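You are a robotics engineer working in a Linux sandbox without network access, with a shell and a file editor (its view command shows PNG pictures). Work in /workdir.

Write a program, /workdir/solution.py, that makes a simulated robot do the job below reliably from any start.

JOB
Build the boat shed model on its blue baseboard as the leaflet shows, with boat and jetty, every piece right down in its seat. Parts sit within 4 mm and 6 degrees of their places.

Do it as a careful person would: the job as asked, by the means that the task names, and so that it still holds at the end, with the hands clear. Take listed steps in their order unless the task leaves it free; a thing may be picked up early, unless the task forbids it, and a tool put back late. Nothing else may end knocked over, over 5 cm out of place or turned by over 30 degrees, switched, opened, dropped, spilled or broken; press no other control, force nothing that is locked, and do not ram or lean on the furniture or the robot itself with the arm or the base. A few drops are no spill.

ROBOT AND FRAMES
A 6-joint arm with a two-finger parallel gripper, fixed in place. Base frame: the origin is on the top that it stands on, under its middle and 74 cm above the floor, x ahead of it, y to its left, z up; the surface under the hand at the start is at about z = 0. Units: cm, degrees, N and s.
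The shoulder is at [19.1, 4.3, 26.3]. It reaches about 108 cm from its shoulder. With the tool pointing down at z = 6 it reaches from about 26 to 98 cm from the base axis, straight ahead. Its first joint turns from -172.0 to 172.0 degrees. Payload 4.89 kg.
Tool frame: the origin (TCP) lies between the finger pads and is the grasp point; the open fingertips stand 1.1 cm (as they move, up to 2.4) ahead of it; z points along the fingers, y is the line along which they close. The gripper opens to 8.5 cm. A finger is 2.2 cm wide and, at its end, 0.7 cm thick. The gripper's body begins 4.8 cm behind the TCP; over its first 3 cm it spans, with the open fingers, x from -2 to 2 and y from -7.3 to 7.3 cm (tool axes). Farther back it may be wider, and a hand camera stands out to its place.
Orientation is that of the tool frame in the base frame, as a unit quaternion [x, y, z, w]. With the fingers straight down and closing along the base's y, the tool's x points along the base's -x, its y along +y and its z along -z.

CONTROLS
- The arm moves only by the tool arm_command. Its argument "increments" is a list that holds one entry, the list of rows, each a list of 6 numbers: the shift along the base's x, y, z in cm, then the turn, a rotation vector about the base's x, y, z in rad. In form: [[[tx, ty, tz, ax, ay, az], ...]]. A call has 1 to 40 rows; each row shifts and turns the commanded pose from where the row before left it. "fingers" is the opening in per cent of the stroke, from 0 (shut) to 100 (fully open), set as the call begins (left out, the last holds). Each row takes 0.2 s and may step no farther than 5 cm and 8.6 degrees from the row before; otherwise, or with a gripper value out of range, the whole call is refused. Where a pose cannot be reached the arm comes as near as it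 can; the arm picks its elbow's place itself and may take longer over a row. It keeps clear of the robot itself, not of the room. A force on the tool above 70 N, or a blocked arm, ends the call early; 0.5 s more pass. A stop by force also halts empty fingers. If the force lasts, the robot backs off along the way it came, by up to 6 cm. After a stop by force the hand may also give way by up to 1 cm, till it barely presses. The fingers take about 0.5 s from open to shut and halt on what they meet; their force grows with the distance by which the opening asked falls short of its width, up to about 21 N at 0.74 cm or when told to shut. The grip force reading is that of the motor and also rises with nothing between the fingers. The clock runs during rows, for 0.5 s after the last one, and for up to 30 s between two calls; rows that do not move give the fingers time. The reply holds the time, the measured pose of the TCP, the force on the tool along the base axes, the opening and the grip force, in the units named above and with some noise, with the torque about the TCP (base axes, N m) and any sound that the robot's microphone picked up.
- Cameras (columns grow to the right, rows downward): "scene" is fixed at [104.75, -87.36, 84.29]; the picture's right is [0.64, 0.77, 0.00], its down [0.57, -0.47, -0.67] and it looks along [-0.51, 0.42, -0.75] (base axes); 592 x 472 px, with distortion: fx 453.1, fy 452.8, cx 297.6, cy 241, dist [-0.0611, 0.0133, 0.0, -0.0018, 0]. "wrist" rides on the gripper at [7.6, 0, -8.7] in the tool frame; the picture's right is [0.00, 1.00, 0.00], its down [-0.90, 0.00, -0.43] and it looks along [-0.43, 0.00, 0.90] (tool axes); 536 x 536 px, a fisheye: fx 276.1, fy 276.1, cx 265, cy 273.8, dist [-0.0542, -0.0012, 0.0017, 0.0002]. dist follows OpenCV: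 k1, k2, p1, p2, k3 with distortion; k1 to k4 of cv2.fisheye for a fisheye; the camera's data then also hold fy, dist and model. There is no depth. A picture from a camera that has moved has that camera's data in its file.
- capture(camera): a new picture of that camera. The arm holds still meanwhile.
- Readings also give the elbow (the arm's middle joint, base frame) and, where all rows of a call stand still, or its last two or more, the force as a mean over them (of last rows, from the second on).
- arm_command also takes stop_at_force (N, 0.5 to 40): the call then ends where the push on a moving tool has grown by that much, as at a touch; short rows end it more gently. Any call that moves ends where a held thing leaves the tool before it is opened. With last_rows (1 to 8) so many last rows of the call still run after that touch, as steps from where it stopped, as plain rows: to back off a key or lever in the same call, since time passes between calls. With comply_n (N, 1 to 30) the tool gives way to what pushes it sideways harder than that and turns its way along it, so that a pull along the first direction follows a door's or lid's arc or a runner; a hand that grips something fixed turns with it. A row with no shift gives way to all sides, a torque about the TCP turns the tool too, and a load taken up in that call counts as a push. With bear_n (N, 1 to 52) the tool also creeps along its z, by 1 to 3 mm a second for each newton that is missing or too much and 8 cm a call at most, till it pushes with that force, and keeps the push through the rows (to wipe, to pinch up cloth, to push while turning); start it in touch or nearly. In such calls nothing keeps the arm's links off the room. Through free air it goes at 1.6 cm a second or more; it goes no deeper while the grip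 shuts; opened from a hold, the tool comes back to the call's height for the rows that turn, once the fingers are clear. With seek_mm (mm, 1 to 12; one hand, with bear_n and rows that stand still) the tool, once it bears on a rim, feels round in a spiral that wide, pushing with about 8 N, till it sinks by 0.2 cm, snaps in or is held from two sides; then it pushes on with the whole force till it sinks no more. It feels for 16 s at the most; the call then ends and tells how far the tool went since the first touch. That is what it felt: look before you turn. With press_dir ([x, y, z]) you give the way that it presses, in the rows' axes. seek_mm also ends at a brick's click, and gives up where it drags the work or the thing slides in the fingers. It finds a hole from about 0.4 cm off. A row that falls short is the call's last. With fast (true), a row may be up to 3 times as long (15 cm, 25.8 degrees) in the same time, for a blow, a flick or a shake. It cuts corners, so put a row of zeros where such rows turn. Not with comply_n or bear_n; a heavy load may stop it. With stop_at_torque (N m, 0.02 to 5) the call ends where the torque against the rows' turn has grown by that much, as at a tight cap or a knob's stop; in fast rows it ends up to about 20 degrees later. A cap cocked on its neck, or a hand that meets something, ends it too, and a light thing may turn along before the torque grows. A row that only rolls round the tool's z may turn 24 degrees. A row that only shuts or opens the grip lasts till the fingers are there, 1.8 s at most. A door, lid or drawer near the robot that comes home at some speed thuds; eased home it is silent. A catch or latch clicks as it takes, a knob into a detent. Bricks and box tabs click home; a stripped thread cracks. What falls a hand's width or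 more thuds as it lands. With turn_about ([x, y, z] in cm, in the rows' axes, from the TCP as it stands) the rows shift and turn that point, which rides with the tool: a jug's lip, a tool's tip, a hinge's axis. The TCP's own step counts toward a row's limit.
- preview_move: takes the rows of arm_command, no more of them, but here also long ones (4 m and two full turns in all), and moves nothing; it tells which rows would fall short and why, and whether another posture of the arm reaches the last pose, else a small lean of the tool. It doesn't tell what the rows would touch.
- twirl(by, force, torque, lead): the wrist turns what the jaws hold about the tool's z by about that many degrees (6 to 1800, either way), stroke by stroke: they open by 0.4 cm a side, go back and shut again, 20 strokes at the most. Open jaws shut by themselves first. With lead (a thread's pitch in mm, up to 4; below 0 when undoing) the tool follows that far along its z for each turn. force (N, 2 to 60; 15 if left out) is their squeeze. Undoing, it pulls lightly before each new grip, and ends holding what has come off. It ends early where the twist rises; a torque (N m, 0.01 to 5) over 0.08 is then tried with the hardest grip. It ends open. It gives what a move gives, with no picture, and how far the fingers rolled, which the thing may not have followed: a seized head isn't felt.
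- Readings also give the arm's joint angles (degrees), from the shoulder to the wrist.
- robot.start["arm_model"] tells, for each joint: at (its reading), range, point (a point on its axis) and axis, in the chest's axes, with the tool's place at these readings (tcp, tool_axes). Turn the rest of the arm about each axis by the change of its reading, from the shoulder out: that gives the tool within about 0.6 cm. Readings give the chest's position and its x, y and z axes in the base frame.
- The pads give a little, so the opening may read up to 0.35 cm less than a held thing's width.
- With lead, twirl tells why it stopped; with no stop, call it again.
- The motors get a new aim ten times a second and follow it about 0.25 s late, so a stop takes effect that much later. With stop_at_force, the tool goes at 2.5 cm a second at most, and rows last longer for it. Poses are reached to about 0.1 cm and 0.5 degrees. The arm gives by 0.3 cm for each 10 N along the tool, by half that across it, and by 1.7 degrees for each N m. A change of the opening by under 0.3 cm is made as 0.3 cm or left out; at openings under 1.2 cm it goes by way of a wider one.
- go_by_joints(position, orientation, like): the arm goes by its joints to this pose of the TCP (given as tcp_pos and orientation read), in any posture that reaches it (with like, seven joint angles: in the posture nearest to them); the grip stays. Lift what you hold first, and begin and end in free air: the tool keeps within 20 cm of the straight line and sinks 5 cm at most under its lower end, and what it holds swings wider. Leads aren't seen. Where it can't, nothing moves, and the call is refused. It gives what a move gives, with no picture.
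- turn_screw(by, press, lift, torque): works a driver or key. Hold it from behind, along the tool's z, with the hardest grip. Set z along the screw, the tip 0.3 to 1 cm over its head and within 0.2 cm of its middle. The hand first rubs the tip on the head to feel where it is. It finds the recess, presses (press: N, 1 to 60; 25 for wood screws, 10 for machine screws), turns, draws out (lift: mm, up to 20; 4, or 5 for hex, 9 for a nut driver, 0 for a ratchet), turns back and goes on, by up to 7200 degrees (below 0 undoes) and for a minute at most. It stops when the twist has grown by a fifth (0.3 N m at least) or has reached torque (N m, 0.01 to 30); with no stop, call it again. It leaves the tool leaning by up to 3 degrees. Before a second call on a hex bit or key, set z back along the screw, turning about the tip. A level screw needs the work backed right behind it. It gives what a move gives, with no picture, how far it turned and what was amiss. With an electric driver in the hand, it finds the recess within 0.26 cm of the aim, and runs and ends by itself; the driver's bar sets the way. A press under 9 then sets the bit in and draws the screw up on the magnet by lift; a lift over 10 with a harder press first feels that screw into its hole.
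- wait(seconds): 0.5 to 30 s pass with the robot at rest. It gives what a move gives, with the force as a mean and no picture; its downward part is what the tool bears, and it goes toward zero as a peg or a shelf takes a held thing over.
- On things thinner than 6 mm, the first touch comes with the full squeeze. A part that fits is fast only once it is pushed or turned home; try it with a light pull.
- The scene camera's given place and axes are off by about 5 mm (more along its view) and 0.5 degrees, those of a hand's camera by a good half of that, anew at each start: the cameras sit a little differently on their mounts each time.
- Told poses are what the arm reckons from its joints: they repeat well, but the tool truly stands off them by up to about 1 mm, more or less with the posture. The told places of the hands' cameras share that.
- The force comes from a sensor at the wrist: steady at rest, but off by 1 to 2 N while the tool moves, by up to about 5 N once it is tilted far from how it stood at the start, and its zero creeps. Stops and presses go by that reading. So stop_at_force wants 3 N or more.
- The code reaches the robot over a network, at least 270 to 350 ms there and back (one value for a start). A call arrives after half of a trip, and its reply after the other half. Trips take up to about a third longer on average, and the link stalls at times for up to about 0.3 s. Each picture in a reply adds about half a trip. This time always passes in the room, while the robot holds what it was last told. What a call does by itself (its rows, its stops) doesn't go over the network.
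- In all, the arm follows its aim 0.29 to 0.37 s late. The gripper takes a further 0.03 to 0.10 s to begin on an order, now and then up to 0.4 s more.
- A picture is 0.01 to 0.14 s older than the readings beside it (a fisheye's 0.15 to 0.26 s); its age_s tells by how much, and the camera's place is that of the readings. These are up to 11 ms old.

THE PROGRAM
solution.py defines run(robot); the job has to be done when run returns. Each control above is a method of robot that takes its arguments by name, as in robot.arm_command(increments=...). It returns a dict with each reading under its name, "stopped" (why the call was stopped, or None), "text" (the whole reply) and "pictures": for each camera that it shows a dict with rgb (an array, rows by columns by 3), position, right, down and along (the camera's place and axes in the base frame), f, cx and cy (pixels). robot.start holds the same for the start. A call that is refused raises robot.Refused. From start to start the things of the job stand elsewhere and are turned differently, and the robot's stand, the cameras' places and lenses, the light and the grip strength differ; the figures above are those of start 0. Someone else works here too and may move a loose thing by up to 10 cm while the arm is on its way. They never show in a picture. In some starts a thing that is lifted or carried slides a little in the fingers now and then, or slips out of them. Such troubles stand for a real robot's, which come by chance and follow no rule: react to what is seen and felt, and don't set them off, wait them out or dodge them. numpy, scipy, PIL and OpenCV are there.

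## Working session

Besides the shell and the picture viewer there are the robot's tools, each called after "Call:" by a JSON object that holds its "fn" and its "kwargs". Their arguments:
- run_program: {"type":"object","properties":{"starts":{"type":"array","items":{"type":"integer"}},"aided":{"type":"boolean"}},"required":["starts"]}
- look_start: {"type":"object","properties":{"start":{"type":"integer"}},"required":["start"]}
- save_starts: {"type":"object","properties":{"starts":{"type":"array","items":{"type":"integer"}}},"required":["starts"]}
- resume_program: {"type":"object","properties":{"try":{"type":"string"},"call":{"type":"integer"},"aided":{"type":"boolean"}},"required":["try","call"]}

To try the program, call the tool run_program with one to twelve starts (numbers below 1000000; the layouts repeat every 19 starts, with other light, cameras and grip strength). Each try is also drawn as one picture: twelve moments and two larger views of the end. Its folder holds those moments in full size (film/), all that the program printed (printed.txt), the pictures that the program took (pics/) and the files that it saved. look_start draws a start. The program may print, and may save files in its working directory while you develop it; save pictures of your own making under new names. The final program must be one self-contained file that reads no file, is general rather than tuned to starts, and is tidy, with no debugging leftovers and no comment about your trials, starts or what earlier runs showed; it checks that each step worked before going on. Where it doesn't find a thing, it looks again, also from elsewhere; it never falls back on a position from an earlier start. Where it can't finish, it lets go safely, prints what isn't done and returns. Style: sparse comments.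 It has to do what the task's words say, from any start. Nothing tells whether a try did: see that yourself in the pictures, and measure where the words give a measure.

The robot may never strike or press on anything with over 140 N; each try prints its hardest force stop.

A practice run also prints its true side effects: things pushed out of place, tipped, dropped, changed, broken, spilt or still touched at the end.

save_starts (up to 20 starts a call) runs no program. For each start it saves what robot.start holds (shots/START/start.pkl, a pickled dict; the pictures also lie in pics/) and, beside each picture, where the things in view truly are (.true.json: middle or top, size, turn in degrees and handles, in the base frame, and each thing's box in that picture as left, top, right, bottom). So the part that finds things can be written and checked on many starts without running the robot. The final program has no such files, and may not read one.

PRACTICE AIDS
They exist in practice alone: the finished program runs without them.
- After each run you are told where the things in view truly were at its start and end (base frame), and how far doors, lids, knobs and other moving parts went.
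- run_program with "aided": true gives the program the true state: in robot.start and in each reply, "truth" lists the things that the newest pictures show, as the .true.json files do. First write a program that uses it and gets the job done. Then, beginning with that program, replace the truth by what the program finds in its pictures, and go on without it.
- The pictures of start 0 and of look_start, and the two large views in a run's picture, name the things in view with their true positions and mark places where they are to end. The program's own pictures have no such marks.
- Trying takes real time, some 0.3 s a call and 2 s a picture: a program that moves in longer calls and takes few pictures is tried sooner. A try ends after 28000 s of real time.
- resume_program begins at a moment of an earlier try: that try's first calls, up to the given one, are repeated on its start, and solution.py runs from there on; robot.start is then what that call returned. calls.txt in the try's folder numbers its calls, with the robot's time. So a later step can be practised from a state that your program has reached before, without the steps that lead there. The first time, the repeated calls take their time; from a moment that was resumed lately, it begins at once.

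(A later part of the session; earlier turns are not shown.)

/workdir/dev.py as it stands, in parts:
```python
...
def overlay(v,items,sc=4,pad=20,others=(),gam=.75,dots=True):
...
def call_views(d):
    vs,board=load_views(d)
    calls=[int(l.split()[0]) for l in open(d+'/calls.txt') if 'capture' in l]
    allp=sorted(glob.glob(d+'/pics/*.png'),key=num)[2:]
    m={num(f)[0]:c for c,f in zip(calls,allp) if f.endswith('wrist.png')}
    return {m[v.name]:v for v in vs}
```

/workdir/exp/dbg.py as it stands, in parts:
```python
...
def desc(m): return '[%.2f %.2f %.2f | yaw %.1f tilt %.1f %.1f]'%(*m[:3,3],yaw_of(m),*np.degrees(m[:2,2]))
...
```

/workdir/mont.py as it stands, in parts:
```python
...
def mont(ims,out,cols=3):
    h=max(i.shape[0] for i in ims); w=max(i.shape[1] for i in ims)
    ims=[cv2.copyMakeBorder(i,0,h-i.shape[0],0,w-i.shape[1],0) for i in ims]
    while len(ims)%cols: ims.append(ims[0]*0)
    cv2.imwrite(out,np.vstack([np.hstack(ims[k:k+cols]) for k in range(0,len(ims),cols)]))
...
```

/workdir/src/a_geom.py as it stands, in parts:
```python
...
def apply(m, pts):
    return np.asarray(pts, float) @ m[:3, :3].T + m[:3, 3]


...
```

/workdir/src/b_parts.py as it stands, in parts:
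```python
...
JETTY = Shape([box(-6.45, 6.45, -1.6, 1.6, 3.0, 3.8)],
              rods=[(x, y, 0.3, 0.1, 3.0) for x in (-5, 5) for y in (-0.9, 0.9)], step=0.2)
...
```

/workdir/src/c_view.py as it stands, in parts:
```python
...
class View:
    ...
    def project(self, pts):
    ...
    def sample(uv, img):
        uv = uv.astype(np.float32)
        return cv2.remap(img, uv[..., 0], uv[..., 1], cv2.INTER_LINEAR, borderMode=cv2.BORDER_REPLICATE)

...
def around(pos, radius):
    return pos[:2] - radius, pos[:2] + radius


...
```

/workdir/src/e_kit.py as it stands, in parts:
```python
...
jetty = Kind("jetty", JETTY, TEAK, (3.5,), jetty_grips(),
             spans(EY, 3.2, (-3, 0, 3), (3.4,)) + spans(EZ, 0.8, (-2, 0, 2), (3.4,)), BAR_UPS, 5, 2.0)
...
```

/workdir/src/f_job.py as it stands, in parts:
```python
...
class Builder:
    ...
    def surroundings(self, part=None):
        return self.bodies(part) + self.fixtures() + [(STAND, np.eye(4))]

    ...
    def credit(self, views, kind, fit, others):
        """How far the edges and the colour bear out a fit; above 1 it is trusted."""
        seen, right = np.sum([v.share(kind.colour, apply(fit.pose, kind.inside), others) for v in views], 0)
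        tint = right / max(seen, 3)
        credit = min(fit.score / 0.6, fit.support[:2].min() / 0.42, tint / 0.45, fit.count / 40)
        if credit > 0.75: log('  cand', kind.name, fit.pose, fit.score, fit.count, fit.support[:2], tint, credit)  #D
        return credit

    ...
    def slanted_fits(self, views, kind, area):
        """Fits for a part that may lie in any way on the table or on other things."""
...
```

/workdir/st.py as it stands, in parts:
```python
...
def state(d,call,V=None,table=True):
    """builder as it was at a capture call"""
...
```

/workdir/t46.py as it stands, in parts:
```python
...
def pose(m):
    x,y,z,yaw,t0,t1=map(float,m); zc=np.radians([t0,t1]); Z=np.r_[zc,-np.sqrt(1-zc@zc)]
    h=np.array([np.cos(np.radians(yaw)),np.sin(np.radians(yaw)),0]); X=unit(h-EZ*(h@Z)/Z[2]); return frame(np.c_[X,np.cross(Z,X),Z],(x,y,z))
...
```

```bash
cd /workdir && sed -n 360,710p src/f_job.py
```

```text
    def plan(self, part, seat):
        arm = self.arm
        for plan in itertools.islice(self.plans(part, seat), 24):
            tool = part.pose @ plan.turn @ plan.grip.tool
            above = arm.drawn_in(shifted(tool, EZ * 12 + arm.outward(tool[:3, 3]) * 8))
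            if arm.allows(arm.path(arm.pose, above, 20, 45) + [backed(tool, 4), backed(tool, -0.2)]):
                return plan

    def clear_of(self, part, tool):
        """The tool drawn back along its axis till the fingers are off the part."""
        while part.kind.shape.depth(apply(inv(part.pose) @ tool, hand_skin(0.0))).max() > -1.3:
            tool = backed(tool, 0.3)
        return tool

    def hovers(self, part, tool, gap, lowest):
        """Poses over a grip from which the camera sees the part."""
        room, near, out = self.room(), self.clear_of(part, tool), self.arm.outward(tool[:3, 3])
        for rise in np.arange(max(0.3, lowest - near[2, 3]), 30):
            pose = self.arm.drawn_in(shifted(near, EZ * rise))
            if room.admits(pose, gap, 0.8):
                break
        return [pose] + [self.arm.drawn_in(shifted(pose, out * far)) for far in (3, 6)]

    def hook(self, tip, aside, turn):
        """The least leaning pose that brings the open hand's outer fingertip to a place just over the table."""
        out = self.arm.outward(tip)
        toward = apply(at(yaw=aside), out)
        for lean in range(50):
            pose = leaning((tip[0], tip[1], 1.4 + np.sin(np.radians(lean))), toward, lean, heading(toward) + turn)
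            outer = np.sign(pose[:3, 1] @ out)
            pose = pose @ turned(EX, -6 * outer) @ at(0, -4.6 * outer, -tip_ahead(8.5))
            if self.arm.reaches(pose):
                return pose

    def strokes(self, part):
        """Hand poses for drawing a part inward by its far side, the best stroke first."""
        full, rest = self.room(), self.room(part)
        outline, found = apply(part.pose, part.kind.shape.skin) * (1, 1, 0), []
        length, side = part.footing[:3, :2].T
        side = side * np.sign(side @ self.arm.outward(part.middle))
        for x, aside, turn in itertools.product((0, -1.5, 1.5, -3, 3, -4, 4, -5, 5), (-20, 20, -30, 30, -45, 45, -60, 60), (0, 180)):
            for far in np.arange(2.0, 4.6, 0.25):
                tip = part.middle * (1, 1, 0) + length * x + side * far
                first = self.hook(tip, aside, turn)
                if first is None or full.admits(first, 8.5, 0.2, above=0.1):
                    break
            else:
                continue
            way, poses = -unit(side * 10 + length * x), []
            for pull in np.arange(0, 8 - abs(x) / 2, 0.5):
                pose = self.hook(tip + way * pull, aside, turn)
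                if pose is None or not rest.admits(pose, 8.5, 0.4, above=0.1) or rest.height(outline + way * pull, 2.0).any():
                    break
                poses.append(pose)
            if len(poses) > 6:
                found.append((abs(x) - len(poses) / 2 - tilt_of(poses[0]) / 5, poses))
                log('stroke',x,aside,turn,far,len(poses),180-tilt_of(poses[0]),180-tilt_of(poses[-1]),self.arm.posture(poses[0]).round(),found[-1][0])  #D
        return [poses for _, poses in sorted(found, key=lambda f: f[0])]

    def rake(self, part):
        """Draws a part that lies on the table, but out of reach of a grip, toward the robot."""
        arm = self.arm
        self.refit(part, self.look_from(part.middle, max(16, self.built_height() + 4), 150))
        strokes = self.strokes(part) if part.middle[2] < 2.1 else []
        if not strokes:
            self.lose(part, "lies where the hand cannot take it")
        first, *rest = strokes[0]
        log('rake', first, rest[-1], len(rest))  #D
        self.travel(arm.drawn_in(shifted(first, EZ * 3)), gap=8.5)
        if not arm.go(first, 0.4, stop_at_force=6):
            arm.follow(rest, stop_at_force=8)
            arm.slide(unit(first[:3, 3] - rest[-1][:3, 3]) * 0.6, 0.3)
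        self.lose(part, "was drawn nearer")

    def pick(self, part, plan):
        arm, (_, turn, grip, gap, direct) = self.arm, plan
        log('plan', part.kind.name, grip.desc, gap, direct)  #D
        for lowest in (self.built_height() + 4, 0):
            goals = self.hovers(part, part.pose @ turn @ grip.tool, max(gap, 6.0), lowest)
            if lowest or apart(goals[0], arm.pose)[0] > 3:
                self.travel(*goals, gap=max(gap, 6.0))
                self.refit(part, arm.look())
        tool = part.pose @ turn @ grip.tool
        near = self.clear_of(part, tool)
        self.checked(arm.go(arm.drawn_in(raised(near, max(near[2, 3], arm.pose[2, 3]))), gap=gap, rest=3))
        if arm.follow(arm.path(arm.pose, near, 0.5) + arm.path(near, tool, 0.5), stop_at_force=6):
            arm.go(near, 0.5)
            self.lose(part, "could not be reached without touching something")
        hold = inv(arm.pose) @ part.pose @ turn
        arm.grip(0)
        log('gripped', arm.gap, arm.force, inv(grip.tool) @ inv(hold))  #D
        if abs(arm.gap - grip.width) > 0.4:
            arm.grip(gap)
            arm.go(near, 0.5)
            self.lose(part, "was missed by the fingers")
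        across = hold[:3, :3] @ grip.axis
        turn = swing(across, EY * np.sign(across[1]))
        squared = about(EZ * (tip_ahead(grip.width) - 1), turn) @ hold
        self.held, self.width, tilt = part, arm.gap, tilt_of(part.pose)
        self.hold = self.gripped = shifted(squared, -EY * apply(squared, grip.centre)[1])
        self.checked(arm.go(arm.drawn_in(shifted(arm.aim, (part.pose[:3, 2] if tilt < 20 else EZ) * 3.0)), 0.5))
        if tilt > 2 or apart(turn, np.eye(4))[1] > 3:
            self.measure_hold([self.hold, hold])

    # -------- carrying and setting down

    def pads(self):
        """The place between the pads, with y across them and z as near to straight down as that allows."""
        tool = self.arm.pose @ at(z=tip_ahead(self.width) - 1)
        return tool @ turned(EY, np.degrees(np.arctan2(-tool[2, 0], -tool[2, 2])))

    def measure_hold(self, guesses):
        """Finds how the part sits in the fingers when it may have shifted or turned in any way."""
        part, view, pads = self.held, self.arm.look(), self.pads()
        fits = [Fit([view], part.kind.shape, self.arm.pose @ guess, (0.3, 0.2, 0.4, 3, 4, 3), self.surroundings(part),
                    (0.5, 0.4, 0.8, 6, 8, 4), pads) for guess in guesses]
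        fit = max(fits, key=lambda f: f.score)
        for f in fits: log('  measured', offset(pads, f.pose @ inv(part.pose) @ pads) * (1, 1, 1, 57, 57, 57), f.score, f.count)  #D
        if fit.score > 0.5:
            self.hold = self.gripped = inv(self.arm.pose) @ fit.pose

    def check_hold(self, view):
        """Follows the part as it slides down or swings between the pads."""
        part, pads, pose = self.held, self.pads(), self.arm.pose @ self.gripped
        steady, swung = (Fit([view], part.kind.shape, pose, (0.05, 0.08, 0.5, 0.15, pitch, 0.15),
                             self.surroundings(part), (0, 0.15, 1.0, 0, span, 0), pads) for pitch, span in ((0.35, 0), (4, 10)))
        for f in steady, swung: log('  hold', offset(pads, f.pose @ inv(pose) @ pads) * (1, 1, 1, 57, 57, 57), f.score, f.count, f.support[[0, 2, 4]])  #D
        fit = swung if swung.score > steady.score and swung.support[4] > steady.support[4] + 0.2 else steady
        if fit.score > 0.5:
            self.hold = inv(self.arm.pose) @ fit.pose
            if fit is swung or apart(fit.pose, pose)[0] > 0.3:
                self.gripped = self.hold
                log('SLID')  #D

    def release(self):
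        arm, part = self.arm, self.held
        self.bodies()
        arm.grip(self.width + 0.9)
        self.held = None
        arm.slide((self.clear_of(part, arm.aim) - arm.aim)[:3, 3], 0.6, rest=2)

    def places(self, seat):
        """Poses on the bare table in which the hand can leave its part, the best for a new grip first."""
        part, room = self.held, self.room()
        kind, found = part.kind, []
        for (rank, stance), (x, y) in itertools.product(kind.stances, self.table.spots):
            if len(found) > 15 or found and found[0][1] < rank:
                break
            for yaw in range(0, 360, 30):
                pose = at(x, y, 0, yaw) @ stance
                outline, tool = apply(pose, kind.shape.skin), shifted(pose @ inv(self.hold), EZ * 0.5)
                if self.opening(room, tool, self.width) and self.table.bare(outline) and not room.height(outline, 4).any():
                    onward = next(self.plans(Part(kind, pose), seat), None)
                    found.append(((onward.cost if onward else 99) + abs(self.arm.posture(tool)[2]) / 200, rank, pose))
        log('places', [(round(c, 1), r) for c, r, _ in found])  #D
        return [pose for _, _, pose in sorted(found, key=lambda f: f[0])]

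    def set_down(self, seat):
        """Leaves the held part on the table, as near to upright as the grip allows."""
        arm, part = self.arm, self.held
        places = self.places(seat)
        place = places[self.travel(*[shifted(p @ inv(self.hold), EZ * 3) for p in places[:8]])]
        self.measure_hold([self.hold])
        self.checked(arm.go(shifted(place @ inv(self.hold), EZ * 1.0), 0.5, stop_at_force=5))
        touched = arm.slide(-EZ * 2.2, 0.07, stop_at_force=4)
        self.check_grip()
        log('staged', inv(place) @ arm.pose @ self.hold, place, touched, arm.force)  #D
        if not touched:
            self.table.spots = [s for s in self.table.spots if np.linalg.norm(s - place[:2, 3]) > 3]
            raise Failed(f"there is no firm place to set the {part.kind.name} down")
        self.release()
        part.pose = place

    # -------- seating

    def over(self, seat, height):
        return self.board @ at(z=height) @ seat @ inv(self.hold)

    def left(self, seat):
        """How far the held part's key points are above their places in the seat."""
        keys = self.held.kind.keys
        log('   left', (apply(inv(self.board) @ self.arm.pose @ self.hold, keys) - apply(seat, keys)).ravel(), self.arm.force)  #D
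        return (apply(inv(self.board) @ self.arm.pose @ self.hold, keys) - apply(seat, keys))[:, 2]

    def observe(self):
        self.check_grip()
        view = self.arm.look()
        self.check_hold(view)
        if not self.check_board(view):
            self.board_in_doubt = True
            raise Failed("the baseboard is not where it was")
        return view

    def notch_shift(self, view, seat):
        """Where to aim a purlin: at the notches as the trusses stand, and a little up the roof, which guides it in."""
        notch, shifts = seat[:3, 3] + EZ, []
        for part in [p for p in self.seated() if p.kind is roof_truss]:
            fit = Fit([view], TRUSS, self.board @ part.seat, (0.1, 0.1, 0.01, 0.5, 0.01, 0.6), self.surroundings(part))
            point = np.r_[part.seat[0, 3], notch[1:]]
            if fit.count > 60 and fit.score > 0.6:
                shifts.append(apply(inv(self.board) @ fit.pose @ inv(part.seat), point) - point)
        log('   notches', *shifts)  #D
        return np.mean(shifts or [np.zeros(3)], 0)[:2] + (0, 0.12 * np.sign(RIDGE - notch[1]))

    def lower(self, seat, short, aside):
        """One try at putting the held part home; tells whether it went in."""
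        arm, kind = self.arm, self.held.kind
        view = self.observe()
        aim = (at(*self.notch_shift(view, seat)) @ seat if kind is roof_purlin else seat) @ at(*aside)
        arm.trim(self.over(aim, kind.entry + 0.25), apply(self.hold, kind.keys), 0.05)
        arm.slide(-EZ * (self.left(seat).mean() - (short or -0.8)), 0.06, stop_at_force=6)
        left = self.left(seat).mean()
        if short + 0.15 < left < kind.entry - 0.3:
            arm.slide(-EZ * (left - (short or -0.8)), 0.06, stop_at_force=9)
        felt = self.left(seat)
        self.observe()
        left = self.left(seat)
        if max(felt.max(), left.max()) < short + 0.25:
            return True
        log('NOT IN')  #D
        self.checked(arm.slide(EZ * (kind.entry + 0.5 - left.min()), 0.3))

    def insert(self, step):
        arm, part = self.arm, self.held
        kind, seat = STEPS[step]
        targets = list(self.targets(self.room(), kind, self.hold, self.width, seat))
        if not targets:
            return self.set_down(seat)
        seat, short = min(targets, key=lambda t: t[1] + abs(arm.posture(self.over(t[0], 0))[2]) / 2000)
        log('insert', step, short)  #D
        self.travel(self.over(seat, max(self.built_height() - 3 - seat[2, 3], kind.entry) + 1.8))
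        self.observe()
        self.checked(arm.go(raised(self.over(seat, 0), arm.pose[2, 3])))
        self.checked(arm.go(self.over(seat, kind.entry + 0.5), 0.4, stop_at_force=5))
        for aside in TRIES @ kind.probes:
            if self.lower(seat, short, aside):
                break
        else:
            self.model_in_doubt = True
            raise Failed(f"the {kind.name} would not go into its seat")
        self.release()
        part.step, part.seat = step, seat
        view = arm.look()
        seen = self.check_board(view) and self.sits(part, [view], (0.05, 0.05, 0.5, 0.3, 1, 0.5))
        # A purlin can hang on a notch at the end that this view does not show.
        self.model_in_doubt = not seen or kind is roof_purlin

    def sits(self, part, views, sigma):
        """Whether the views show the part right down in its seat, as far as they show it."""
        seat, shape, others = self.board @ part.seat, part.kind.shape, self.surroundings(part)
        fit = max(Fit(views, shape, seat, (0.08, 0.08, 0.04, 0.4, 0.3, 0.5), others),
                  Fit(views, shape, seat, sigma, others, np.multiply(sigma, 1.6)), key=lambda f: f.evidence)
        off = np.linalg.norm(apply(fit.pose, part.kind.keys) - apply(seat, part.kind.keys), axis=1).max()
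        log('  sits', part.kind.name, inv(seat) @ fit.pose, fit.score, fit.count, off)  #D
        return fit.count < 40 or fit.score > 0.45 and off < 0.35

    def covered(self, part):
        pts = apply(part.pose, part.kind.core)
        return (self.room(part).height(pts) > pts[:, 2].max() + 0.6).mean() > 0.15

    def inspect(self):
        """Checks, from four sides, the seated parts that are not built over."""
        views = self.look_around(self.board[:3, 3], self.built_height() + 9)
        if not any([self.check_board(view) for view in views]):
            self.board_in_doubt = True
            raise Failed("the baseboard is not where it was")
        for part in sorted(self.seated(), key=lambda p: -p.step):
            if not self.covered(part) and not self.sits(part, views, (0.3, 0.3, 0.5, 1.5, 1.5, 1.5)):
                self.lose(part, "is not down in its seat")
        self.model_in_doubt = False

    def advance(self):
        """Does the next thing that the job needs."""
        self.check_grip()
        if self.board_in_doubt:
            return self.regain_board()
        if self.held and self.model_in_doubt:
            return self.set_down(STEPS[self.steps_left()[0]][1])
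        if self.missing:
            return self.regain(self.missing[-1])
        if self.model_in_doubt:
            return self.inspect()
        step = self.steps_left()[0]
        kind, seat = STEPS[step]
        if self.held:
            return self.insert(step) if self.direct else self.set_down(seat)
        if not self.loose(kind):
            self.survey(fallen=True)
        if not self.loose(kind):
            raise NotFound(f"no {kind.name} was found")
        parts = sorted(self.loose(kind), key=lambda p: (tilt_of(p.pose) < 2, np.linalg.norm(p.middle - self.board[:3, 3])))
        for part in parts:
            plan = self.plan(part, seat)
            if plan:
                self.direct = plan.direct
                return self.pick(part, plan)
        self.rake(parts[0])

    def build(self):
        self.calibrate()
        self.survey(fallen=False)
        fewest, moves = len(STEPS), 0
        while self.steps_left() or self.model_in_doubt:
            moves += 1
            if moves > 30:
                raise Failed("the work does not get on")
            try:
                self.advance()
            except Failed as failure:
                log('TROUBLE', failure)  #D
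                self.setbacks += 1
                if self.setbacks > 10:
                    raise
                self.rise()
            if len(self.steps_left()) < fewest:
                fewest, moves, self.setbacks = len(self.steps_left()), 0, 0

    def withdraw(self):
        """Puts down whatever the hand still holds and leaves the work clear."""
        arm = self.arm
        arm.aim = arm.pose
        self.rise()
        with contextlib.suppress(Failed):
            if self.held:
                self.set_down(STEPS[self.steps_left()[0]][1])
        if self.held:
            arm.slide(-EZ * (arm.pose[2, 3] - 2), 0.3, stop_at_force=3)
            self.release()
        self.rise()
        with contextlib.suppress(Failed):
            self.travel(self.home, gap=8.5)


def run(robot):
    builder = Builder(robot)
    try:
        builder.build()
    except (Failed, NotFound, robot.Refused) as failure:
        print(f"Stopped: {failure}.")
    builder.withdraw()
    left = collections.Counter(STEPS[k][0].name for k in builder.steps_left())
    if left:
        print("Not in place:", ", ".join(f"{name} ({n})" for name, n in left.items()))
    elif builder.model_in_doubt:
        print("All parts are placed, but the finished model could not be checked.")
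    else:
        print("The boat shed is built.")
```

```bash
cd /workdir && cat st.py dev.py mkres.py exp/e9.py exp/e10.py exp/dbg.py lg.sh
```

```text
from t32 import *
import dev
def state(d,call,V=None,table=True):
    """builder as it was at a capture call"""
    r=R(); r.start=pickle.load(open('shots/0/start.pkl','rb')); b=Builder(r); b.arm.allows=lambda p:True
    V=V or call_views(d); v=V[call]; hold,b.board,parts,racks=v.more
    b.arm.pose=b.arm.aim=v.tool; b.arm.mount=v.mount
    for name,pose,step,seat,held in parts:
        p=Part(NAMES[name],pose); p.step,p.seat=step,seat; b.parts.append(p)
        if held: b.held,b.hold,b.gripped=p,hold,hold
    ks=[k for k in KINDS if k.rack for _ in range(sum(s is k for s,_ in STEPS))]
    b.racks=[(k.rack,m) for k,m in zip(ks,racks)]
    cs=sorted(V)
    if table: b.table=Table([V[c] for c in cs[5:12]],around(b.board[:3,3],62),b.arm.shoulder)
    return b,V
import json,glob,pickle,sys,os
src="".join(open(f).read() for f in sorted(glob.glob("/workdir/src/*.py")))
log=lambda *a: print(*[("%.2f"%x if isinstance(x,(float,np.floating)) else desc(x) if isinstance(x,np.ndarray) and x.shape==(4,4) else x) for x in a])
exec(compile(src,'core','exec'))
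np.set_printoptions(precision=3,suppress=True,linewidth=160)
from mont import mont
def pic(png):
    p=json.load(open(png[:-4]+'.json')); p['rgb']=cv2.imread(png)[:,:,::-1].copy(); return p
def overlay(v,items,sc=4,pad=20,others=(),gam=.75,dots=True):
    es=[Edges(v,s,p,others) for s,p in items]; es=[e for e in es if e.count]
    uv=np.vstack([e.uv for e in es]); lo=np.maximum(uv.min(0)-pad,0).astype(int); hi=np.minimum(uv.max(0)+pad,v.size).astype(int)
    im=v.img[lo[1]:hi[1],lo[0]:hi[0],::-1]; im=(255*(im/255)**gam).astype(np.uint8)
    if sc>20: sc=sc/max(im.shape[:2])
    im=cv2.resize(im,None,fx=sc,fy=sc,interpolation=cv2.INTER_CUBIC)
    for e in es if dots else ():
        f,w=e.peaks(np.zeros(e.count),1.5)
        for u,ff,ww in zip(e.uv,f,w):
            q=((u-lo+.5)*sc-.5)*16
            cv2.circle(im,(int(q[0]),int(q[1])),20,(0,255,0) if (ww>.2 and abs(ff)<.8) else (255,0,255),-1,cv2.LINE_AA,4)
    return im
def desc(m): return 'pos %s yaw %.2f tilt %s'%(np.round(m[:3,3],3),yaw_of(m),np.round(np.degrees(m[:2,2]),2))
def gridded(v,F,xr,yr,res,step=1,gam=.75):
    xs=np.arange(xr[0],xr[1],res); ys=np.arange(yr[1],yr[0],-res)
    P=apply(F,np.stack(np.broadcast_arrays(xs[None,:],ys[:,None],0.),-1)); uv=v.project(P).astype(np.float32)
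    im=cv2.remap(v.img,uv[...,0],uv[...,1],cv2.INTER_CUBIC).clip(0,255)[:,:,::-1]; im=(255*(im/255.)**gam).astype(np.uint8).copy()
    for x in np.arange(np.ceil(xr[0]),xr[1],step):
        for y in np.arange(np.ceil(yr[0]),yr[1],step):
            cv2.circle(im,(int(round((x-xr[0])/res)),int(round((yr[1]-y)/res))),1,(0,0,255) if (x%5 or y%5) else (0,255,255),-1)
        cv2.putText(im,'%g'%x,(int((x-xr[0])/res)-8,12),0,.4,(255,255,255),1)
    for y in np.arange(np.ceil(yr[0]),yr[1],step): cv2.putText(im,'%g'%y,(2,int((yr[1]-y)/res)+4),0,.4,(255,255,255),1)
    return im
XZ=frame(np.array([[1,0,0],[0,0,-1],[0,1,0.]]))
num=lambda f:(int(os.path.basename(f).split('_')[0]),f)
def load_views(d,recal=True):
    log,mount,board=pickle.load(open(d+'/log.pkl','rb'))[:3]
    fs=sorted(glob.glob(d+'/pics/*wrist.png'),key=num)[1:]
    vs=[]
    for f,(p,g,*more) in zip(fs,log):
        v=View(pic(f),mount,[(hand_shape(round(g,1)),p)]); v.tool=p; v.more=more; v.name=num(f)[0]; vs.append(v)
    if recal and len(log[0])>3 and os.path.exists(d+"/log.txt"):
        mount[:]=np.eye(4); calibrate(vs[1:5],BOARD,log[1][3],mount)
    return vs,board
def call_views(d):
    vs,board=load_views(d)
    calls=[int(l.split()[0]) for l in open(d+'/calls.txt') if 'capture' in l]
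    allp=sorted(glob.glob(d+'/pics/*.png'),key=num)[2:]
    m={num(f)[0]:c for c,f in zip(calls,allp) if f.endswith('wrist.png')}
    return {m[v.name]:v for v in vs}
from st import *
import base64,zlib
d,c=sys.argv[1],int(sys.argv[2]); b,V=state(d,c)
mount=pickle.load(open(d+'/log.pkl','rb'))[1]
S=dict(more=V[c].more,mount=mount,table=b.table.__dict__,gap=round(float(V[c].blockers[0][0].solids[2][:,1].max()*-2-.04),2))
S['table']['space']=S['table']['space'].astype(np.float32).round(1)
open('exp/state.py','w').write('''

import pickle,base64,zlib
def restore(robot):
    S=pickle.loads(zlib.decompress(base64.b64decode(%r)))
    b=Builder(robot); b.arm.mount[:]=S['mount']; hold,b.board,parts,racks=S['more']; N={k.name:k for k in KINDS}
    for name,pose,step,seat,held in parts:
        p=Part(N[name],pose); p.step,p.seat=step,seat; b.parts.append(p)
        if held: b.held,b.hold,b.gripped,b.width,b.direct=p,hold,hold,b.arm.gap,True
    ks=[k for k in KINDS if k.rack for _ in range(sum(s is k for s,_ in STEPS))]
    b.racks=[(k.rack,m) for k,m in zip(ks,racks)]
    b.table=Table.__new__(Table); b.table.__dict__.update(S['table']); b.home=upright((34,-44,35),180)
    return b
'''%base64.b64encode(zlib.compress(pickle.dumps(S))).decode())


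import pickle,traceback
def near(a,p,r=4): return [t for t in a.robot.truth or [] if p.kind.name.replace('purlin','roof beam') in t['name'] and np.linalg.norm(t['centre']-p.middle)<r]
_run=run; _init=Builder.__init__; _B=[]; _L=[]
def init(b,robot):
    _init(b,robot); _B.append(b); a=b.arm; look=a.look
    def look2():
        v=look(); _L.append((a.pose,a.gap,b.hold if b.held else None,b.board,[(p.kind.name,p.pose,p.step,p.seat,p is b.held) for p in b.parts],[m for _,m in b.racks]))
        if b.held and robot.truth:
            b.bodies()
            for t in near(a,b.held)[:1]: log('  truth-est',(t['centre']-b.held.middle)@a.pose[:3,:3],'tilt',t['tilt'],tilt_of(b.held.pose))
        return v
    a.look=look2
Builder.__init__=init
_log=log
def log(*a):
    _log(*a)
    if a[0]=='TROUBLE': print('#%d'%_calls[0],a[1])
def run(robot):
    try: _run(Counted(robot))
    except Exception as e: print('CRASH',repr(e)); log(traceback.format_exc())
    b=_B[0]; pickle.dump((_L,b.arm.mount,b.board),open('log.pkl','wb'))


def run(robot):
    robot=Counted(robot); b=restore(robot); a=b.arm; kind=roof_purlin
    def trusses(v):
        o=''
        for q in sorted(b.seated(),key=lambda p:p.step)[-2:]:
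            f=Fit([v],TRUSS,b.board@q.seat,(.1,.1,.01,.5,.01,.6),b.surroundings(q))
            n=apply(inv(b.board)@f.pose,(4.6,0,3))-apply(q.seat,(4.6,0,3)); o+=' %s'%(n[:2].round(2))
        return o
    def attempt(seat,dx,dy):
        a.trim(b.over(seat@at(dx,dy),2.05),apply(b.hold,kind.keys),0.04)
        e=(apply(inv(b.board)@a.pose@b.hold,kind.keys)-apply(seat,kind.keys))
        a.slide(-EZ*2.8,0.06,stop_at_force=5); l=b.left(seat); f=a.force
        a.slide(EZ*(2.3-l.min()),0.3)
        v=a.look(); b.check_hold(v); b.check_board(v)
        print('x %+.2f y %+.2f/%+.2f -> %.2f'%(e[:,0].mean(),e[0,1],e[1,1],l.mean()),trusses(v),'pitch %.1f'%tilt_of(a.pose@b.hold))
    v=a.look(); b.check_hold(v); b.check_board(v); print(trusses(v))
    flip=abs(wrap(yaw_of(inv(b.board)@a.pose@b.hold)))>90
    for step,L in ((16,[(x,-.13) for x in (.35,.27,.2,0,-.2,-.27,-.35)]),(18,[(0,y) for y in (-.3,-.22,-.15,-.08,0,.08,.15,.22,.3,.22,.15,.08,0,-.08,-.15,-.22)]),(17,[(0,y) for y in (-.15,-.08,0,.1,.2,.3,.4,.5)])):
        seat=STEPS[step][1]; print('step',step)
        a.slide(EZ*(24-a.pose[2,3]),1); a.go(raised(b.over(seat@at(yaw=180*flip),0),24)); v=a.look(); b.check_board(v); a.go(b.over(seat@at(yaw=180*flip),2.4),.5)
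        for dx,dy in L: attempt(seat@at(yaw=180*flip),dx*(1-2*flip),dy*(1-2*flip))
    pickle.dump(0,open('log.pkl','wb'))


import time as _time
np.set_printoptions(precision=2,suppress=True,linewidth=200)
_t0=_time.time(); _logf=open('log.txt','w'); _arm=[]
def desc(m): return '[%.2f %.2f %.2f | yaw %.1f tilt %.1f %.1f]'%(*m[:3,3],yaw_of(m),*np.degrees(m[:2,2]))
def log(*a):
    a=[('%.2f'%x if isinstance(x,(float,np.floating)) else desc(x) if isinstance(x,np.ndarray) and x.shape==(4,4) else x) for x in a]
    print('%4.0f'%(_time.time()-_t0),'#%d'%_calls[0],*a,file=_logf,flush=True)
_calls=[0]
class Counted:
    def __init__(s,r): s.r=r; s.start=r.start; s.Refused=r.Refused; s.truth=r.start.get('truth')
    def __getattr__(s,n):
        def f(**k):
            _calls[0]+=1; o=getattr(s.r,n)(**k)
            if 'truth' in o and n=='capture': s.truth=o['truth']
            if 'leant' in o.get('text',''): log('TROUBLE','LEANT '+[l for l in o['text'].split('\n') if 'leant' in l][0])
            return o
        return f
#!/bin/bash
# compact log: lg.sh run from to
grep -a '^ *[0-9]* #' $1/log.txt | grep -av 'cand\|found\|stopped stopped in row [0-9]*: the force on the tool changed' | awk -v a=${2:-0} -v b=${3:-99999} '{n=substr($2,2)+0; if(n>=a&&n<=b){$1="";print}}' | sed 's/; the commanded.*//; s/time_s.*//' | cut -c1-${4:-130}
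```

```bash
cd /workdir && ls runs | tail -15; ./lg.sh runs/022_start64 30 200 150 | head -60; grep -a cand runs/022_start64/log.txt | grep jetty | cut -c1-150 | head -60
```

```text
019_start42
020_start46
021_start51
022_start57
022_start58
022_start62
022_start63
022_start64
022_start65
022_start69
022_start70
022_start71
022_start73
022_start74
022_start75
 #39 plan jetty ((1.8, 0, 3.4), 0, 36, 0, 0) 5.40 False
 #42 refit jetty [0.15 0.05 0.02 | yaw -0.1 tilt 0.2 -0.0] 0.80 252 [0.48 0.82 0.53 0.73 0.45 0.72]
 #45 gripped 3.20 [0. 0.2 1.1] [-0.01 -0.03 -0.00 | yaw 0.0 tilt -0.2 -0.1]
 #46 places [(np.float64(0.6), 0), (np.float64(0.2), 0), (np.float64(0.4), 0), (np.float64(0.6), 0), (np.float64(0.8), 0), (np.float64(0.8), 0), (np.f
 #48 aim reset 11.85 20.38
 #48 stopped stopped in row 6: the held thing left the tool
 #48 TROUBLE the jetty slipped out of the fingers
 #148 board [0.03 0.01 0.04 | yaw 0.0 tilt -0.0 0.0] 1.00 524 [1. 1. 1.]
 #148 board [-0.01 -0.04 -0.00 | yaw -0.0 tilt 0.0 -0.0] 1.00 414 [1. 1. 1.]
 #148 board [-0.02 0.03 -0.04 | yaw 0.0 tilt -0.0 0.0] 1.00 481 [1. 1. 1.]
 #148 board [0.02 0.02 -0.00 | yaw -0.0 tilt 0.0 0.0] 1.00 439 [1. 1. 1.]
 126 #38   cand jetty [79.47 -74.39 0.08 | yaw 111.0 tilt 0.0 -0.0] 0.77 947 [0.81 0.66] 0.99 1.28
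 156 #42   cand jetty [79.37 -74.27 0.10 | yaw 110.9 tilt -0.0 0.2] 0.80 252 [0.48 0.82] 0.88 1.14
 204 #60   cand jetty [84.42 -66.20 3.71 | yaw 112.1 tilt -11.4 -4.9] 0.55 1814 [0.53 0.51] 0.52 0.91
 325 #96   cand jetty [49.91 -110.18 8.85 | yaw -91.9 tilt -25.8 36.7] 0.57 695 [0.73 0.51] 0.96 0.95
 325 #96   cand jetty [49.21 -110.47 7.51 | yaw -97.4 tilt -22.1 42.0] 0.56 557 [0.69 0.45] 0.91 0.93
 325 #96   cand jetty [49.49 -110.83 8.38 | yaw -92.5 tilt -21.2 37.0] 0.54 710 [0.7  0.51] 0.93 0.90
 325 #96   cand jetty [50.01 -110.90 8.08 | yaw 93.2 tilt -16.8 43.0] 0.47 583 [0.56 0.4 ] 0.99 0.78
 325 #96   cand jetty [47.18 -108.80 7.73 | yaw 63.8 tilt 43.7 15.3] 0.47 864 [0.46 0.48] 0.97 0.78
 563 #171   cand jetty [51.11 -109.39 8.80 | yaw -78.1 tilt -22.3 43.9] 0.58 657 [0.68 0.55] 0.99 0.96
 563 #171   cand jetty [49.25 -110.83 7.75 | yaw 78.6 tilt -20.4 44.5] 0.52 541 [0.66 0.45] 0.98 0.87
 563 #171   cand jetty [46.36 -106.88 5.53 | yaw -91.7 tilt 43.3 -28.7] 0.45 633 [0.43 0.4 ] 0.98 0.75
 630 #193   cand jetty [47.20 -111.74 5.01 | yaw -36.8 tilt 42.3 37.3] 0.54 490 [0.36 0.57] 0.76 0.86
```

View /workdir/start0/pics/000_scene.png

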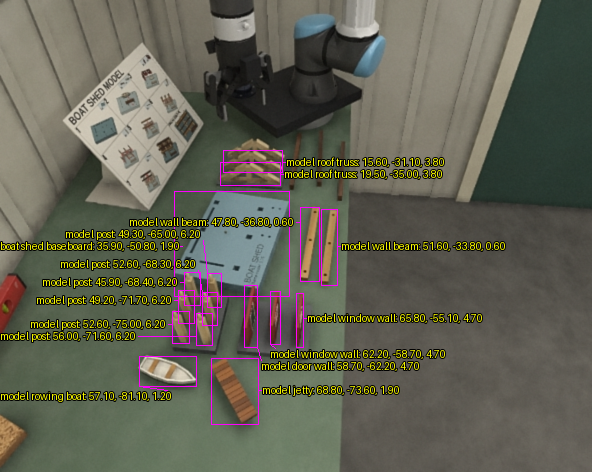

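```bash
cd /workdir && cat t32.py | head -40; cat > t50.py <<'E'
from st import *
d='runs/022_start64'; V=call_views(d); print(sorted(V))
cs=[c for c in sorted(V) if 48<c<=60]; print(cs)
b,_=state(d,cs[-1],V); views=[V[c] for c in cs]
fits=b.slanted_fits(views,jetty,around(np.array([83,-66.]),22))
for f in fits: print(desc(f.pose),f.pose[2,2],f.score,f.count,f.evidence,b.credit(views,jetty,f,b.surroundings()))
f=max(fits,key=lambda f:f.evidence)
ims=[overlay(v,[(JETTY,f.pose)],sc=420) for v in views]+[overlay(v,[(JETTY,f.pose)],sc=420,dots=False) for v in views]
cv2.imwrite('tmp/a.png',mont(ims,4))
E
OMP_NUM_THREADS=1 python3 t50.py; cat mont.py
```

```text
from dev import *
import time,re
NAMES={k.name:k for k in KINDS}
class R: pass
def offline(d):
    r=R(); r.start=pickle.load(open('shots/0/start.pkl','rb')); b=Builder(r); b.arm.allows=lambda p:True
    V=call_views(d); cs=sorted(V); b.board=pickle.load(open(d+'/log.pkl','rb'))[0][6][3]
    return b,V,cs
if __name__=='__main__':
  _log=log
  def log(*a):
    if a[0]=='  cand': cands.append(a)
    if a[0]=='found': cands[-1]=cands[-1]+('F',)
  import dev; dev.log=log
  for r in sys.argv[1:]:
    b,V,cs=offline('runs/'+r); it=iter(cs[5:]); cands=[]
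    b.look_from=lambda *a: V[next(it)]
    t=time.time()
    try: b.survey(False)
    except StopIteration: pass
    print(r,'%.0fs'%(time.time()-t),'next',next(it),[k.name for k in KINDS if b.wanted(k)])
    print('  '+' '.join('%s%s %.2f/%.2f'%('' if c[-1]=='F' else '**',c[1][:3],c[3],c[7]) for c in cands).replace('0.','.'))
[4, 7, 10, 13, 16, 19, 22, 25, 28, 31, 35, 38, 42, 51, 54, 57, 60, 64, 67, 70, 73, 77, 80, 83, 86, 89, 93, 96, 99, 102, 105, 108, 111, 114, 118, 121, 124, 128, 132, 136, 139, 142, 145, 148, 152, 155, 158, 161, 164, 168, 171, 174, 177, 180, 183, 186, 189, 193, 196, 199, 203, 207, 211]
[51, 54, 57, 60]
  cand jetty pos [ 83.735 -66.488   3.963] yaw 112.15 tilt [0.45 0.19] 0.81 1656 [0.898 0.725] 0.53 1.17
pos [ 83.735 -66.488   3.963] yaw 112.15 tilt [0.45 0.19] -0.999963393494101 0.8118170043873122 1656 39.64776442161133 1.1729806882363778
import sys,glob,cv2,numpy as np
def mont(ims,out,cols=3):
    h=max(i.shape[0] for i in ims); w=max(i.shape[1] for i in ims)
    ims=[cv2.copyMakeBorder(i,0,h-i.shape[0],0,w-i.shape[1],0) for i in ims]
    while len(ims)%cols: ims.append(ims[0]*0)
    cv2.imwrite(out,np.vstack([np.hstack(ims[k:k+cols]) for k in range(0,len(ims),cols)]))
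if __name__=='__main__':
    d,a,b=sys.argv[1],int(sys.argv[2]),int(sys.argv[3]); sc=float(sys.argv[4]) if len(sys.argv)>4 else 1; cols=int(sys.argv[5]) if len(sys.argv)>5 else 3
    fs=sorted(glob.glob(d+'/pics/*wrist.png'))[a:b]; ims=[]
    for f in fs:
        i=cv2.imread(f)[:440]; i=cv2.resize(i,None,fx=sc,fy=sc,interpolation=cv2.INTER_CUBIC); i=(255*(i/255.)**.8).astype(np.uint8)
        cv2.putText(i,f.split('/')[-1][:4],(3,20),0,.7,(0,255,255),2); ims.append(i)
    mont(ims,'tmp/o.png',cols)Traceback (most recent call last):
  File "/workdir/t50.py", line 9, in <module>
    cv2.imwrite('tmp/a.png',mont(ims,4))
                            ~~~~^^^^^^^
  File "/workdir/mont.py", line 6, in mont
    cv2.imwrite(out,np.vstack([np.hstack(ims[k:k+cols]) for k in range(0,len(ims),cols)]))
    ~~~~~~~~~~~^^^^^^^^^^^^^^^^^^^^^^^^^^^^^^^^^^^^^^^^^^^^^^^^^^^^^^^^^^^^^^^^^^^^^^^^^^^
cv2.error: OpenCV(4.12.0) :-1: error: (-5:Bad argument) in function 'imwrite'
> Overload resolution failed:
>  - Expected 'filename' to be a str or path-like object
>  - Expected 'filename' to be a str or path-like object
```

```bash
cd /workdir && sed -i "s#cv2.imwrite('tmp/a.png',mont(ims,4))#mont(ims,'tmp/a.png',4)#" t50.py && cat >> t50.py <<'E'
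for v in views:
    pts=apply(f.pose,jetty.inside); uv=v.project(pts)[None]; t=v.sample(uv,v.tint)[0]
    print(np.percentile(t,[5,25,50,75,95],axis=0).T.round(2).tolist())
E
OMP_NUM_THREADS=1 python3 t50.py
```

```text
[4, 7, 10, 13, 16, 19, 22, 25, 28, 31, 35, 38, 42, 51, 54, 57, 60, 64, 67, 70, 73, 77, 80, 83, 86, 89, 93, 96, 99, 102, 105, 108, 111, 114, 118, 121, 124, 128, 132, 136, 139, 142, 145, 148, 152, 155, 158, 161, 164, 168, 171, 174, 177, 180, 183, 186, 189, 193, 196, 199, 203, 207, 211]
[51, 54, 57, 60]
  cand jetty pos [ 83.735 -66.488   3.963] yaw 112.15 tilt [0.45 0.19] 0.81 1656 [0.898 0.725] 0.53 1.17
pos [ 83.735 -66.488   3.963] yaw 112.15 tilt [0.45 0.19] -0.999963393494101 0.8118170043873122 1656 39.64776442161133 1.1729806882363778
[[0.32, 0.34, 0.35, 0.37, 0.44], [-0.13, -0.08, 0.02, 0.03, 0.05], [-1.0, -0.72, -0.37, -0.33, -0.3]]
[[0.3, 0.32, 0.34, 0.36, 0.49], [-0.25, -0.05, 0.02, 0.03, 0.05], [-1.32, -0.69, -0.32, -0.27, -0.24]]
[[0.31, 0.34, 0.36, 0.37, 0.46], [-0.13, -0.02, 0.02, 0.05, 0.07], [-0.84, -0.32, -0.23, -0.14, -0.11]]
[[0.32, 0.33, 0.35, 0.36, 0.39], [-0.02, 0.0, 0.01, 0.05, 0.06], [-0.43, -0.35, -0.29, -0.2, -0.17]]
```

View /workdir/tmp/a.png

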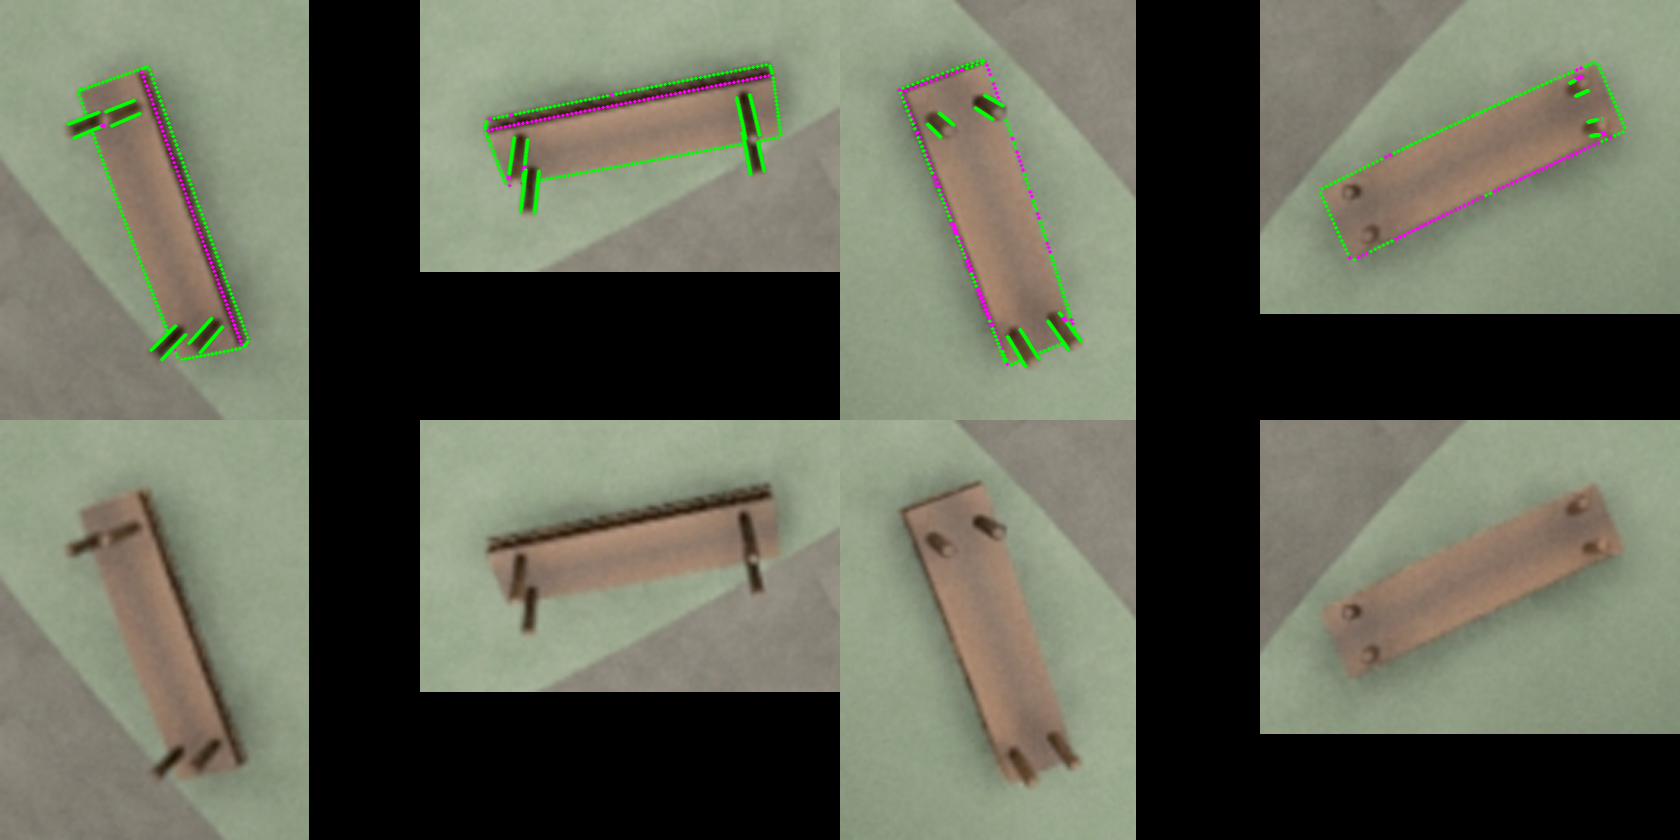

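```bash
cd /workdir && cat t47.py; cat t44.py | head -40; ./lg.sh runs/022_start74 30 70 150 | head -30; ./lg.sh runs/022_start75 36 60 170 | head -30
```

```text
from t44 import *
dev.log=lambda *a:None
b=surveyed(13); a=b.arm
j=b.loose(jetty)[0]; j.step,j.seat=0,STEPS[0][1]; boat=b.loose(rowing_boat)[0]
def test(x,y,yaw):
    boat.pose=at(x,y,0,yaw); p=next(b.plans(boat,STEPS[1][1]),None)
    if p: return 'grip %.1f'%p.cost
    S=b.strokes(boat)
    if not S: return 'NONE'
    return 'rake n%d len %.1f'%(len(S),len(S[0])/2)
if __name__=='__main__':
  for k,q in {0:(57,-81,32),1:(55,-87,-51),5:(61,-88,-148),7:(61,-89,-120),13:(67.4,-83.2,55),16:(68,-83,-147),17:(55,-89,92),18:(46,-88,-174)}.items(): print(k,test(*q),flush=True)
  rng=np.random.default_rng(0)
  for i in range(40):
    r,be,yaw=rng.uniform(100,110),rng.uniform(-68,-48),rng.uniform(0,180); x,y,_=apply(at(yaw=be),(r,0,0))+(6,0,0)
    print('r %.0f b %.0f rel %.0f'%(r,be,abs(wrap(yaw-be,180))),test(x,y,yaw),flush=True)
# kinematic dry run of the whole build from the surveyed state
from st import *
import dev
RUN={2:'016_start40',3:'016_start41'}; RUN.update({s%19:'017_start%d'%s for s in range(42,54)})
def surveyed(k):
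    d='runs/'+RUN[k]; f='tmp/sv%d.pkl'%k
    if not os.path.exists(f):
        V=call_views(d); c=next(c for c in sorted(V) if len(V[c].more[2])==19); b,_=state(d,c,V)
        pickle.dump((V[c].more,b.table.__dict__),open(f,'wb'))
    (hold,board,parts,racks),t=pickle.load(open(f,'rb'))
    r=R(); r.start=pickle.load(open('shots/0/start.pkl','rb')); b=Builder(r); b.board=board
    b.parts=[Part(NAMES[n],p) for n,p,*_ in parts]
    ks=[k for k in KINDS if k.rack for _ in range(sum(s is k for s,_ in STEPS))]
    b.racks=[(k.rack,m) for k,m in zip(ks,racks)]; b.table=Table.__new__(Table); b.table.__dict__.update(t)
    a=b.arm
    def allows(P):
        Q=np.array([a.posture(p) for p in P]); return Q[:,0].min()>-108.5 and Q[:,1].max()<161 and np.abs(Q[:,2]).max()<175 and (len(P)<20 or np.abs(np.diff(Q[:,2])).max()<100)
    def follow(P,rest=2,gap=None,**k):
        if P: a.pose=a.aim=P[-1]
        if gap is not None: a.gap=gap
    a.allows=allows; a.follow=follow; a.look=lambda:None
    return b
def dry(k):
    b=surveyed(k); a=b.arm; out=[]; b.refit=lambda *x:None; b.measure_hold=lambda *x:None
    def grip(g): a.gap=g or b._w
    a.grip=grip
    for step,(kind,seat) in enumerate(STEPS):
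        for tries in range(5):
            parts=sorted(b.loose(kind),key=lambda p:np.linalg.norm(p.middle-b.board[:3,3]))
            plan=part=None
            for part in parts:
                plan=b.plan(part,seat)
                if plan: break
            if not plan:
                part=parts[0]; S=b.strokes(part); out.append('%s:rake(%d)'%(kind.name,len(S)))
                if not S: return out
                part.pose=shifted(part.pose,(S[0][-1]-S[0][0])[:3,3]*(.6,.6,0)); continue
            b._w=plan.grip.width
            try:
                b.pick(part,plan)
 #39 plan jetty ((-3.6, 0, 3.4), 180, -36, -5, 0) 5.40 False
 #42 refit jetty [0.00 0.00 0.00 | yaw -0.0 tilt 0.0 0.0] 0.00 263 [0. 0. 0. 0. 0. 0.]
 #42 TROUBLE the jetty is not where it was
 #58 refit jetty [0.00 0.02 0.01 | yaw -0.2 tilt -0.0 0.0] 0.89 229 [1. 0.82 0.98 0.89 0.99 0.86]
 #58 TROUBLE the jetty lies where the hand cannot take it
 #39 plan jetty ((0, 0, 3.4), 180, 18, 0, 0) 5.40 False
 #42 refit jetty [0.09 0.08 0.02 | yaw 0.2 tilt -0.0 -0.0] 1.00 160 [1. 1. 1. 1. 1. 1.]
 #45 gripped 3.19 [-0.2 -0.2 0.3] [0.03 0.01 0.03 | yaw 0.5 tilt 0.0 -0.1]
 #46 places [(np.float64(0.8), 0), (np.float64(0.7), 0), (np.float64(0.0), 0), (np.float64(0.1), 0), (np.float64(0.3), 0), (np.float64(0.8), 0), (np.float64(0.1), 0), (np
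 #49 truth-est [0.06 0.04 0.21] tilt 0 0.29
 #49 measured [ 0.11 0.05 0.05 0.31 -0.51 -0.3 ] 0.99 108
 #51 TROUBLE LEANT the forearm leant on something, up to 12 N
 #51 staged [0.18 -0.07 0.23 | yaw -0.5 tilt -0.5 0.3] [22.62 -76.23 -0.10 | yaw -90.0 tilt 0.0 0.0] stopped in row 20: the force on the tool changed by as much as was as
 #52 TROUBLE LEANT the forearm leant on something, up to 10 N
 #53 TROUBLE LEANT the forearm leant on something, up to 10 N
 #54 plan jetty ((0, 0, 3.4), 180, 0, 0, 0) 5.40 True
 #57 refit jetty [0.21 -0.06 0.08 | yaw -0.7 tilt -0.1 0.0] 0.82 176 [0.52 1. 0.96 1. 0.57 0.97]
 #60 gripped 3.19 [ 0.1 -0.2 0.3] [-0.03 -0.04 0.13 | yaw 0.3 tilt 0.1 0.2]
```

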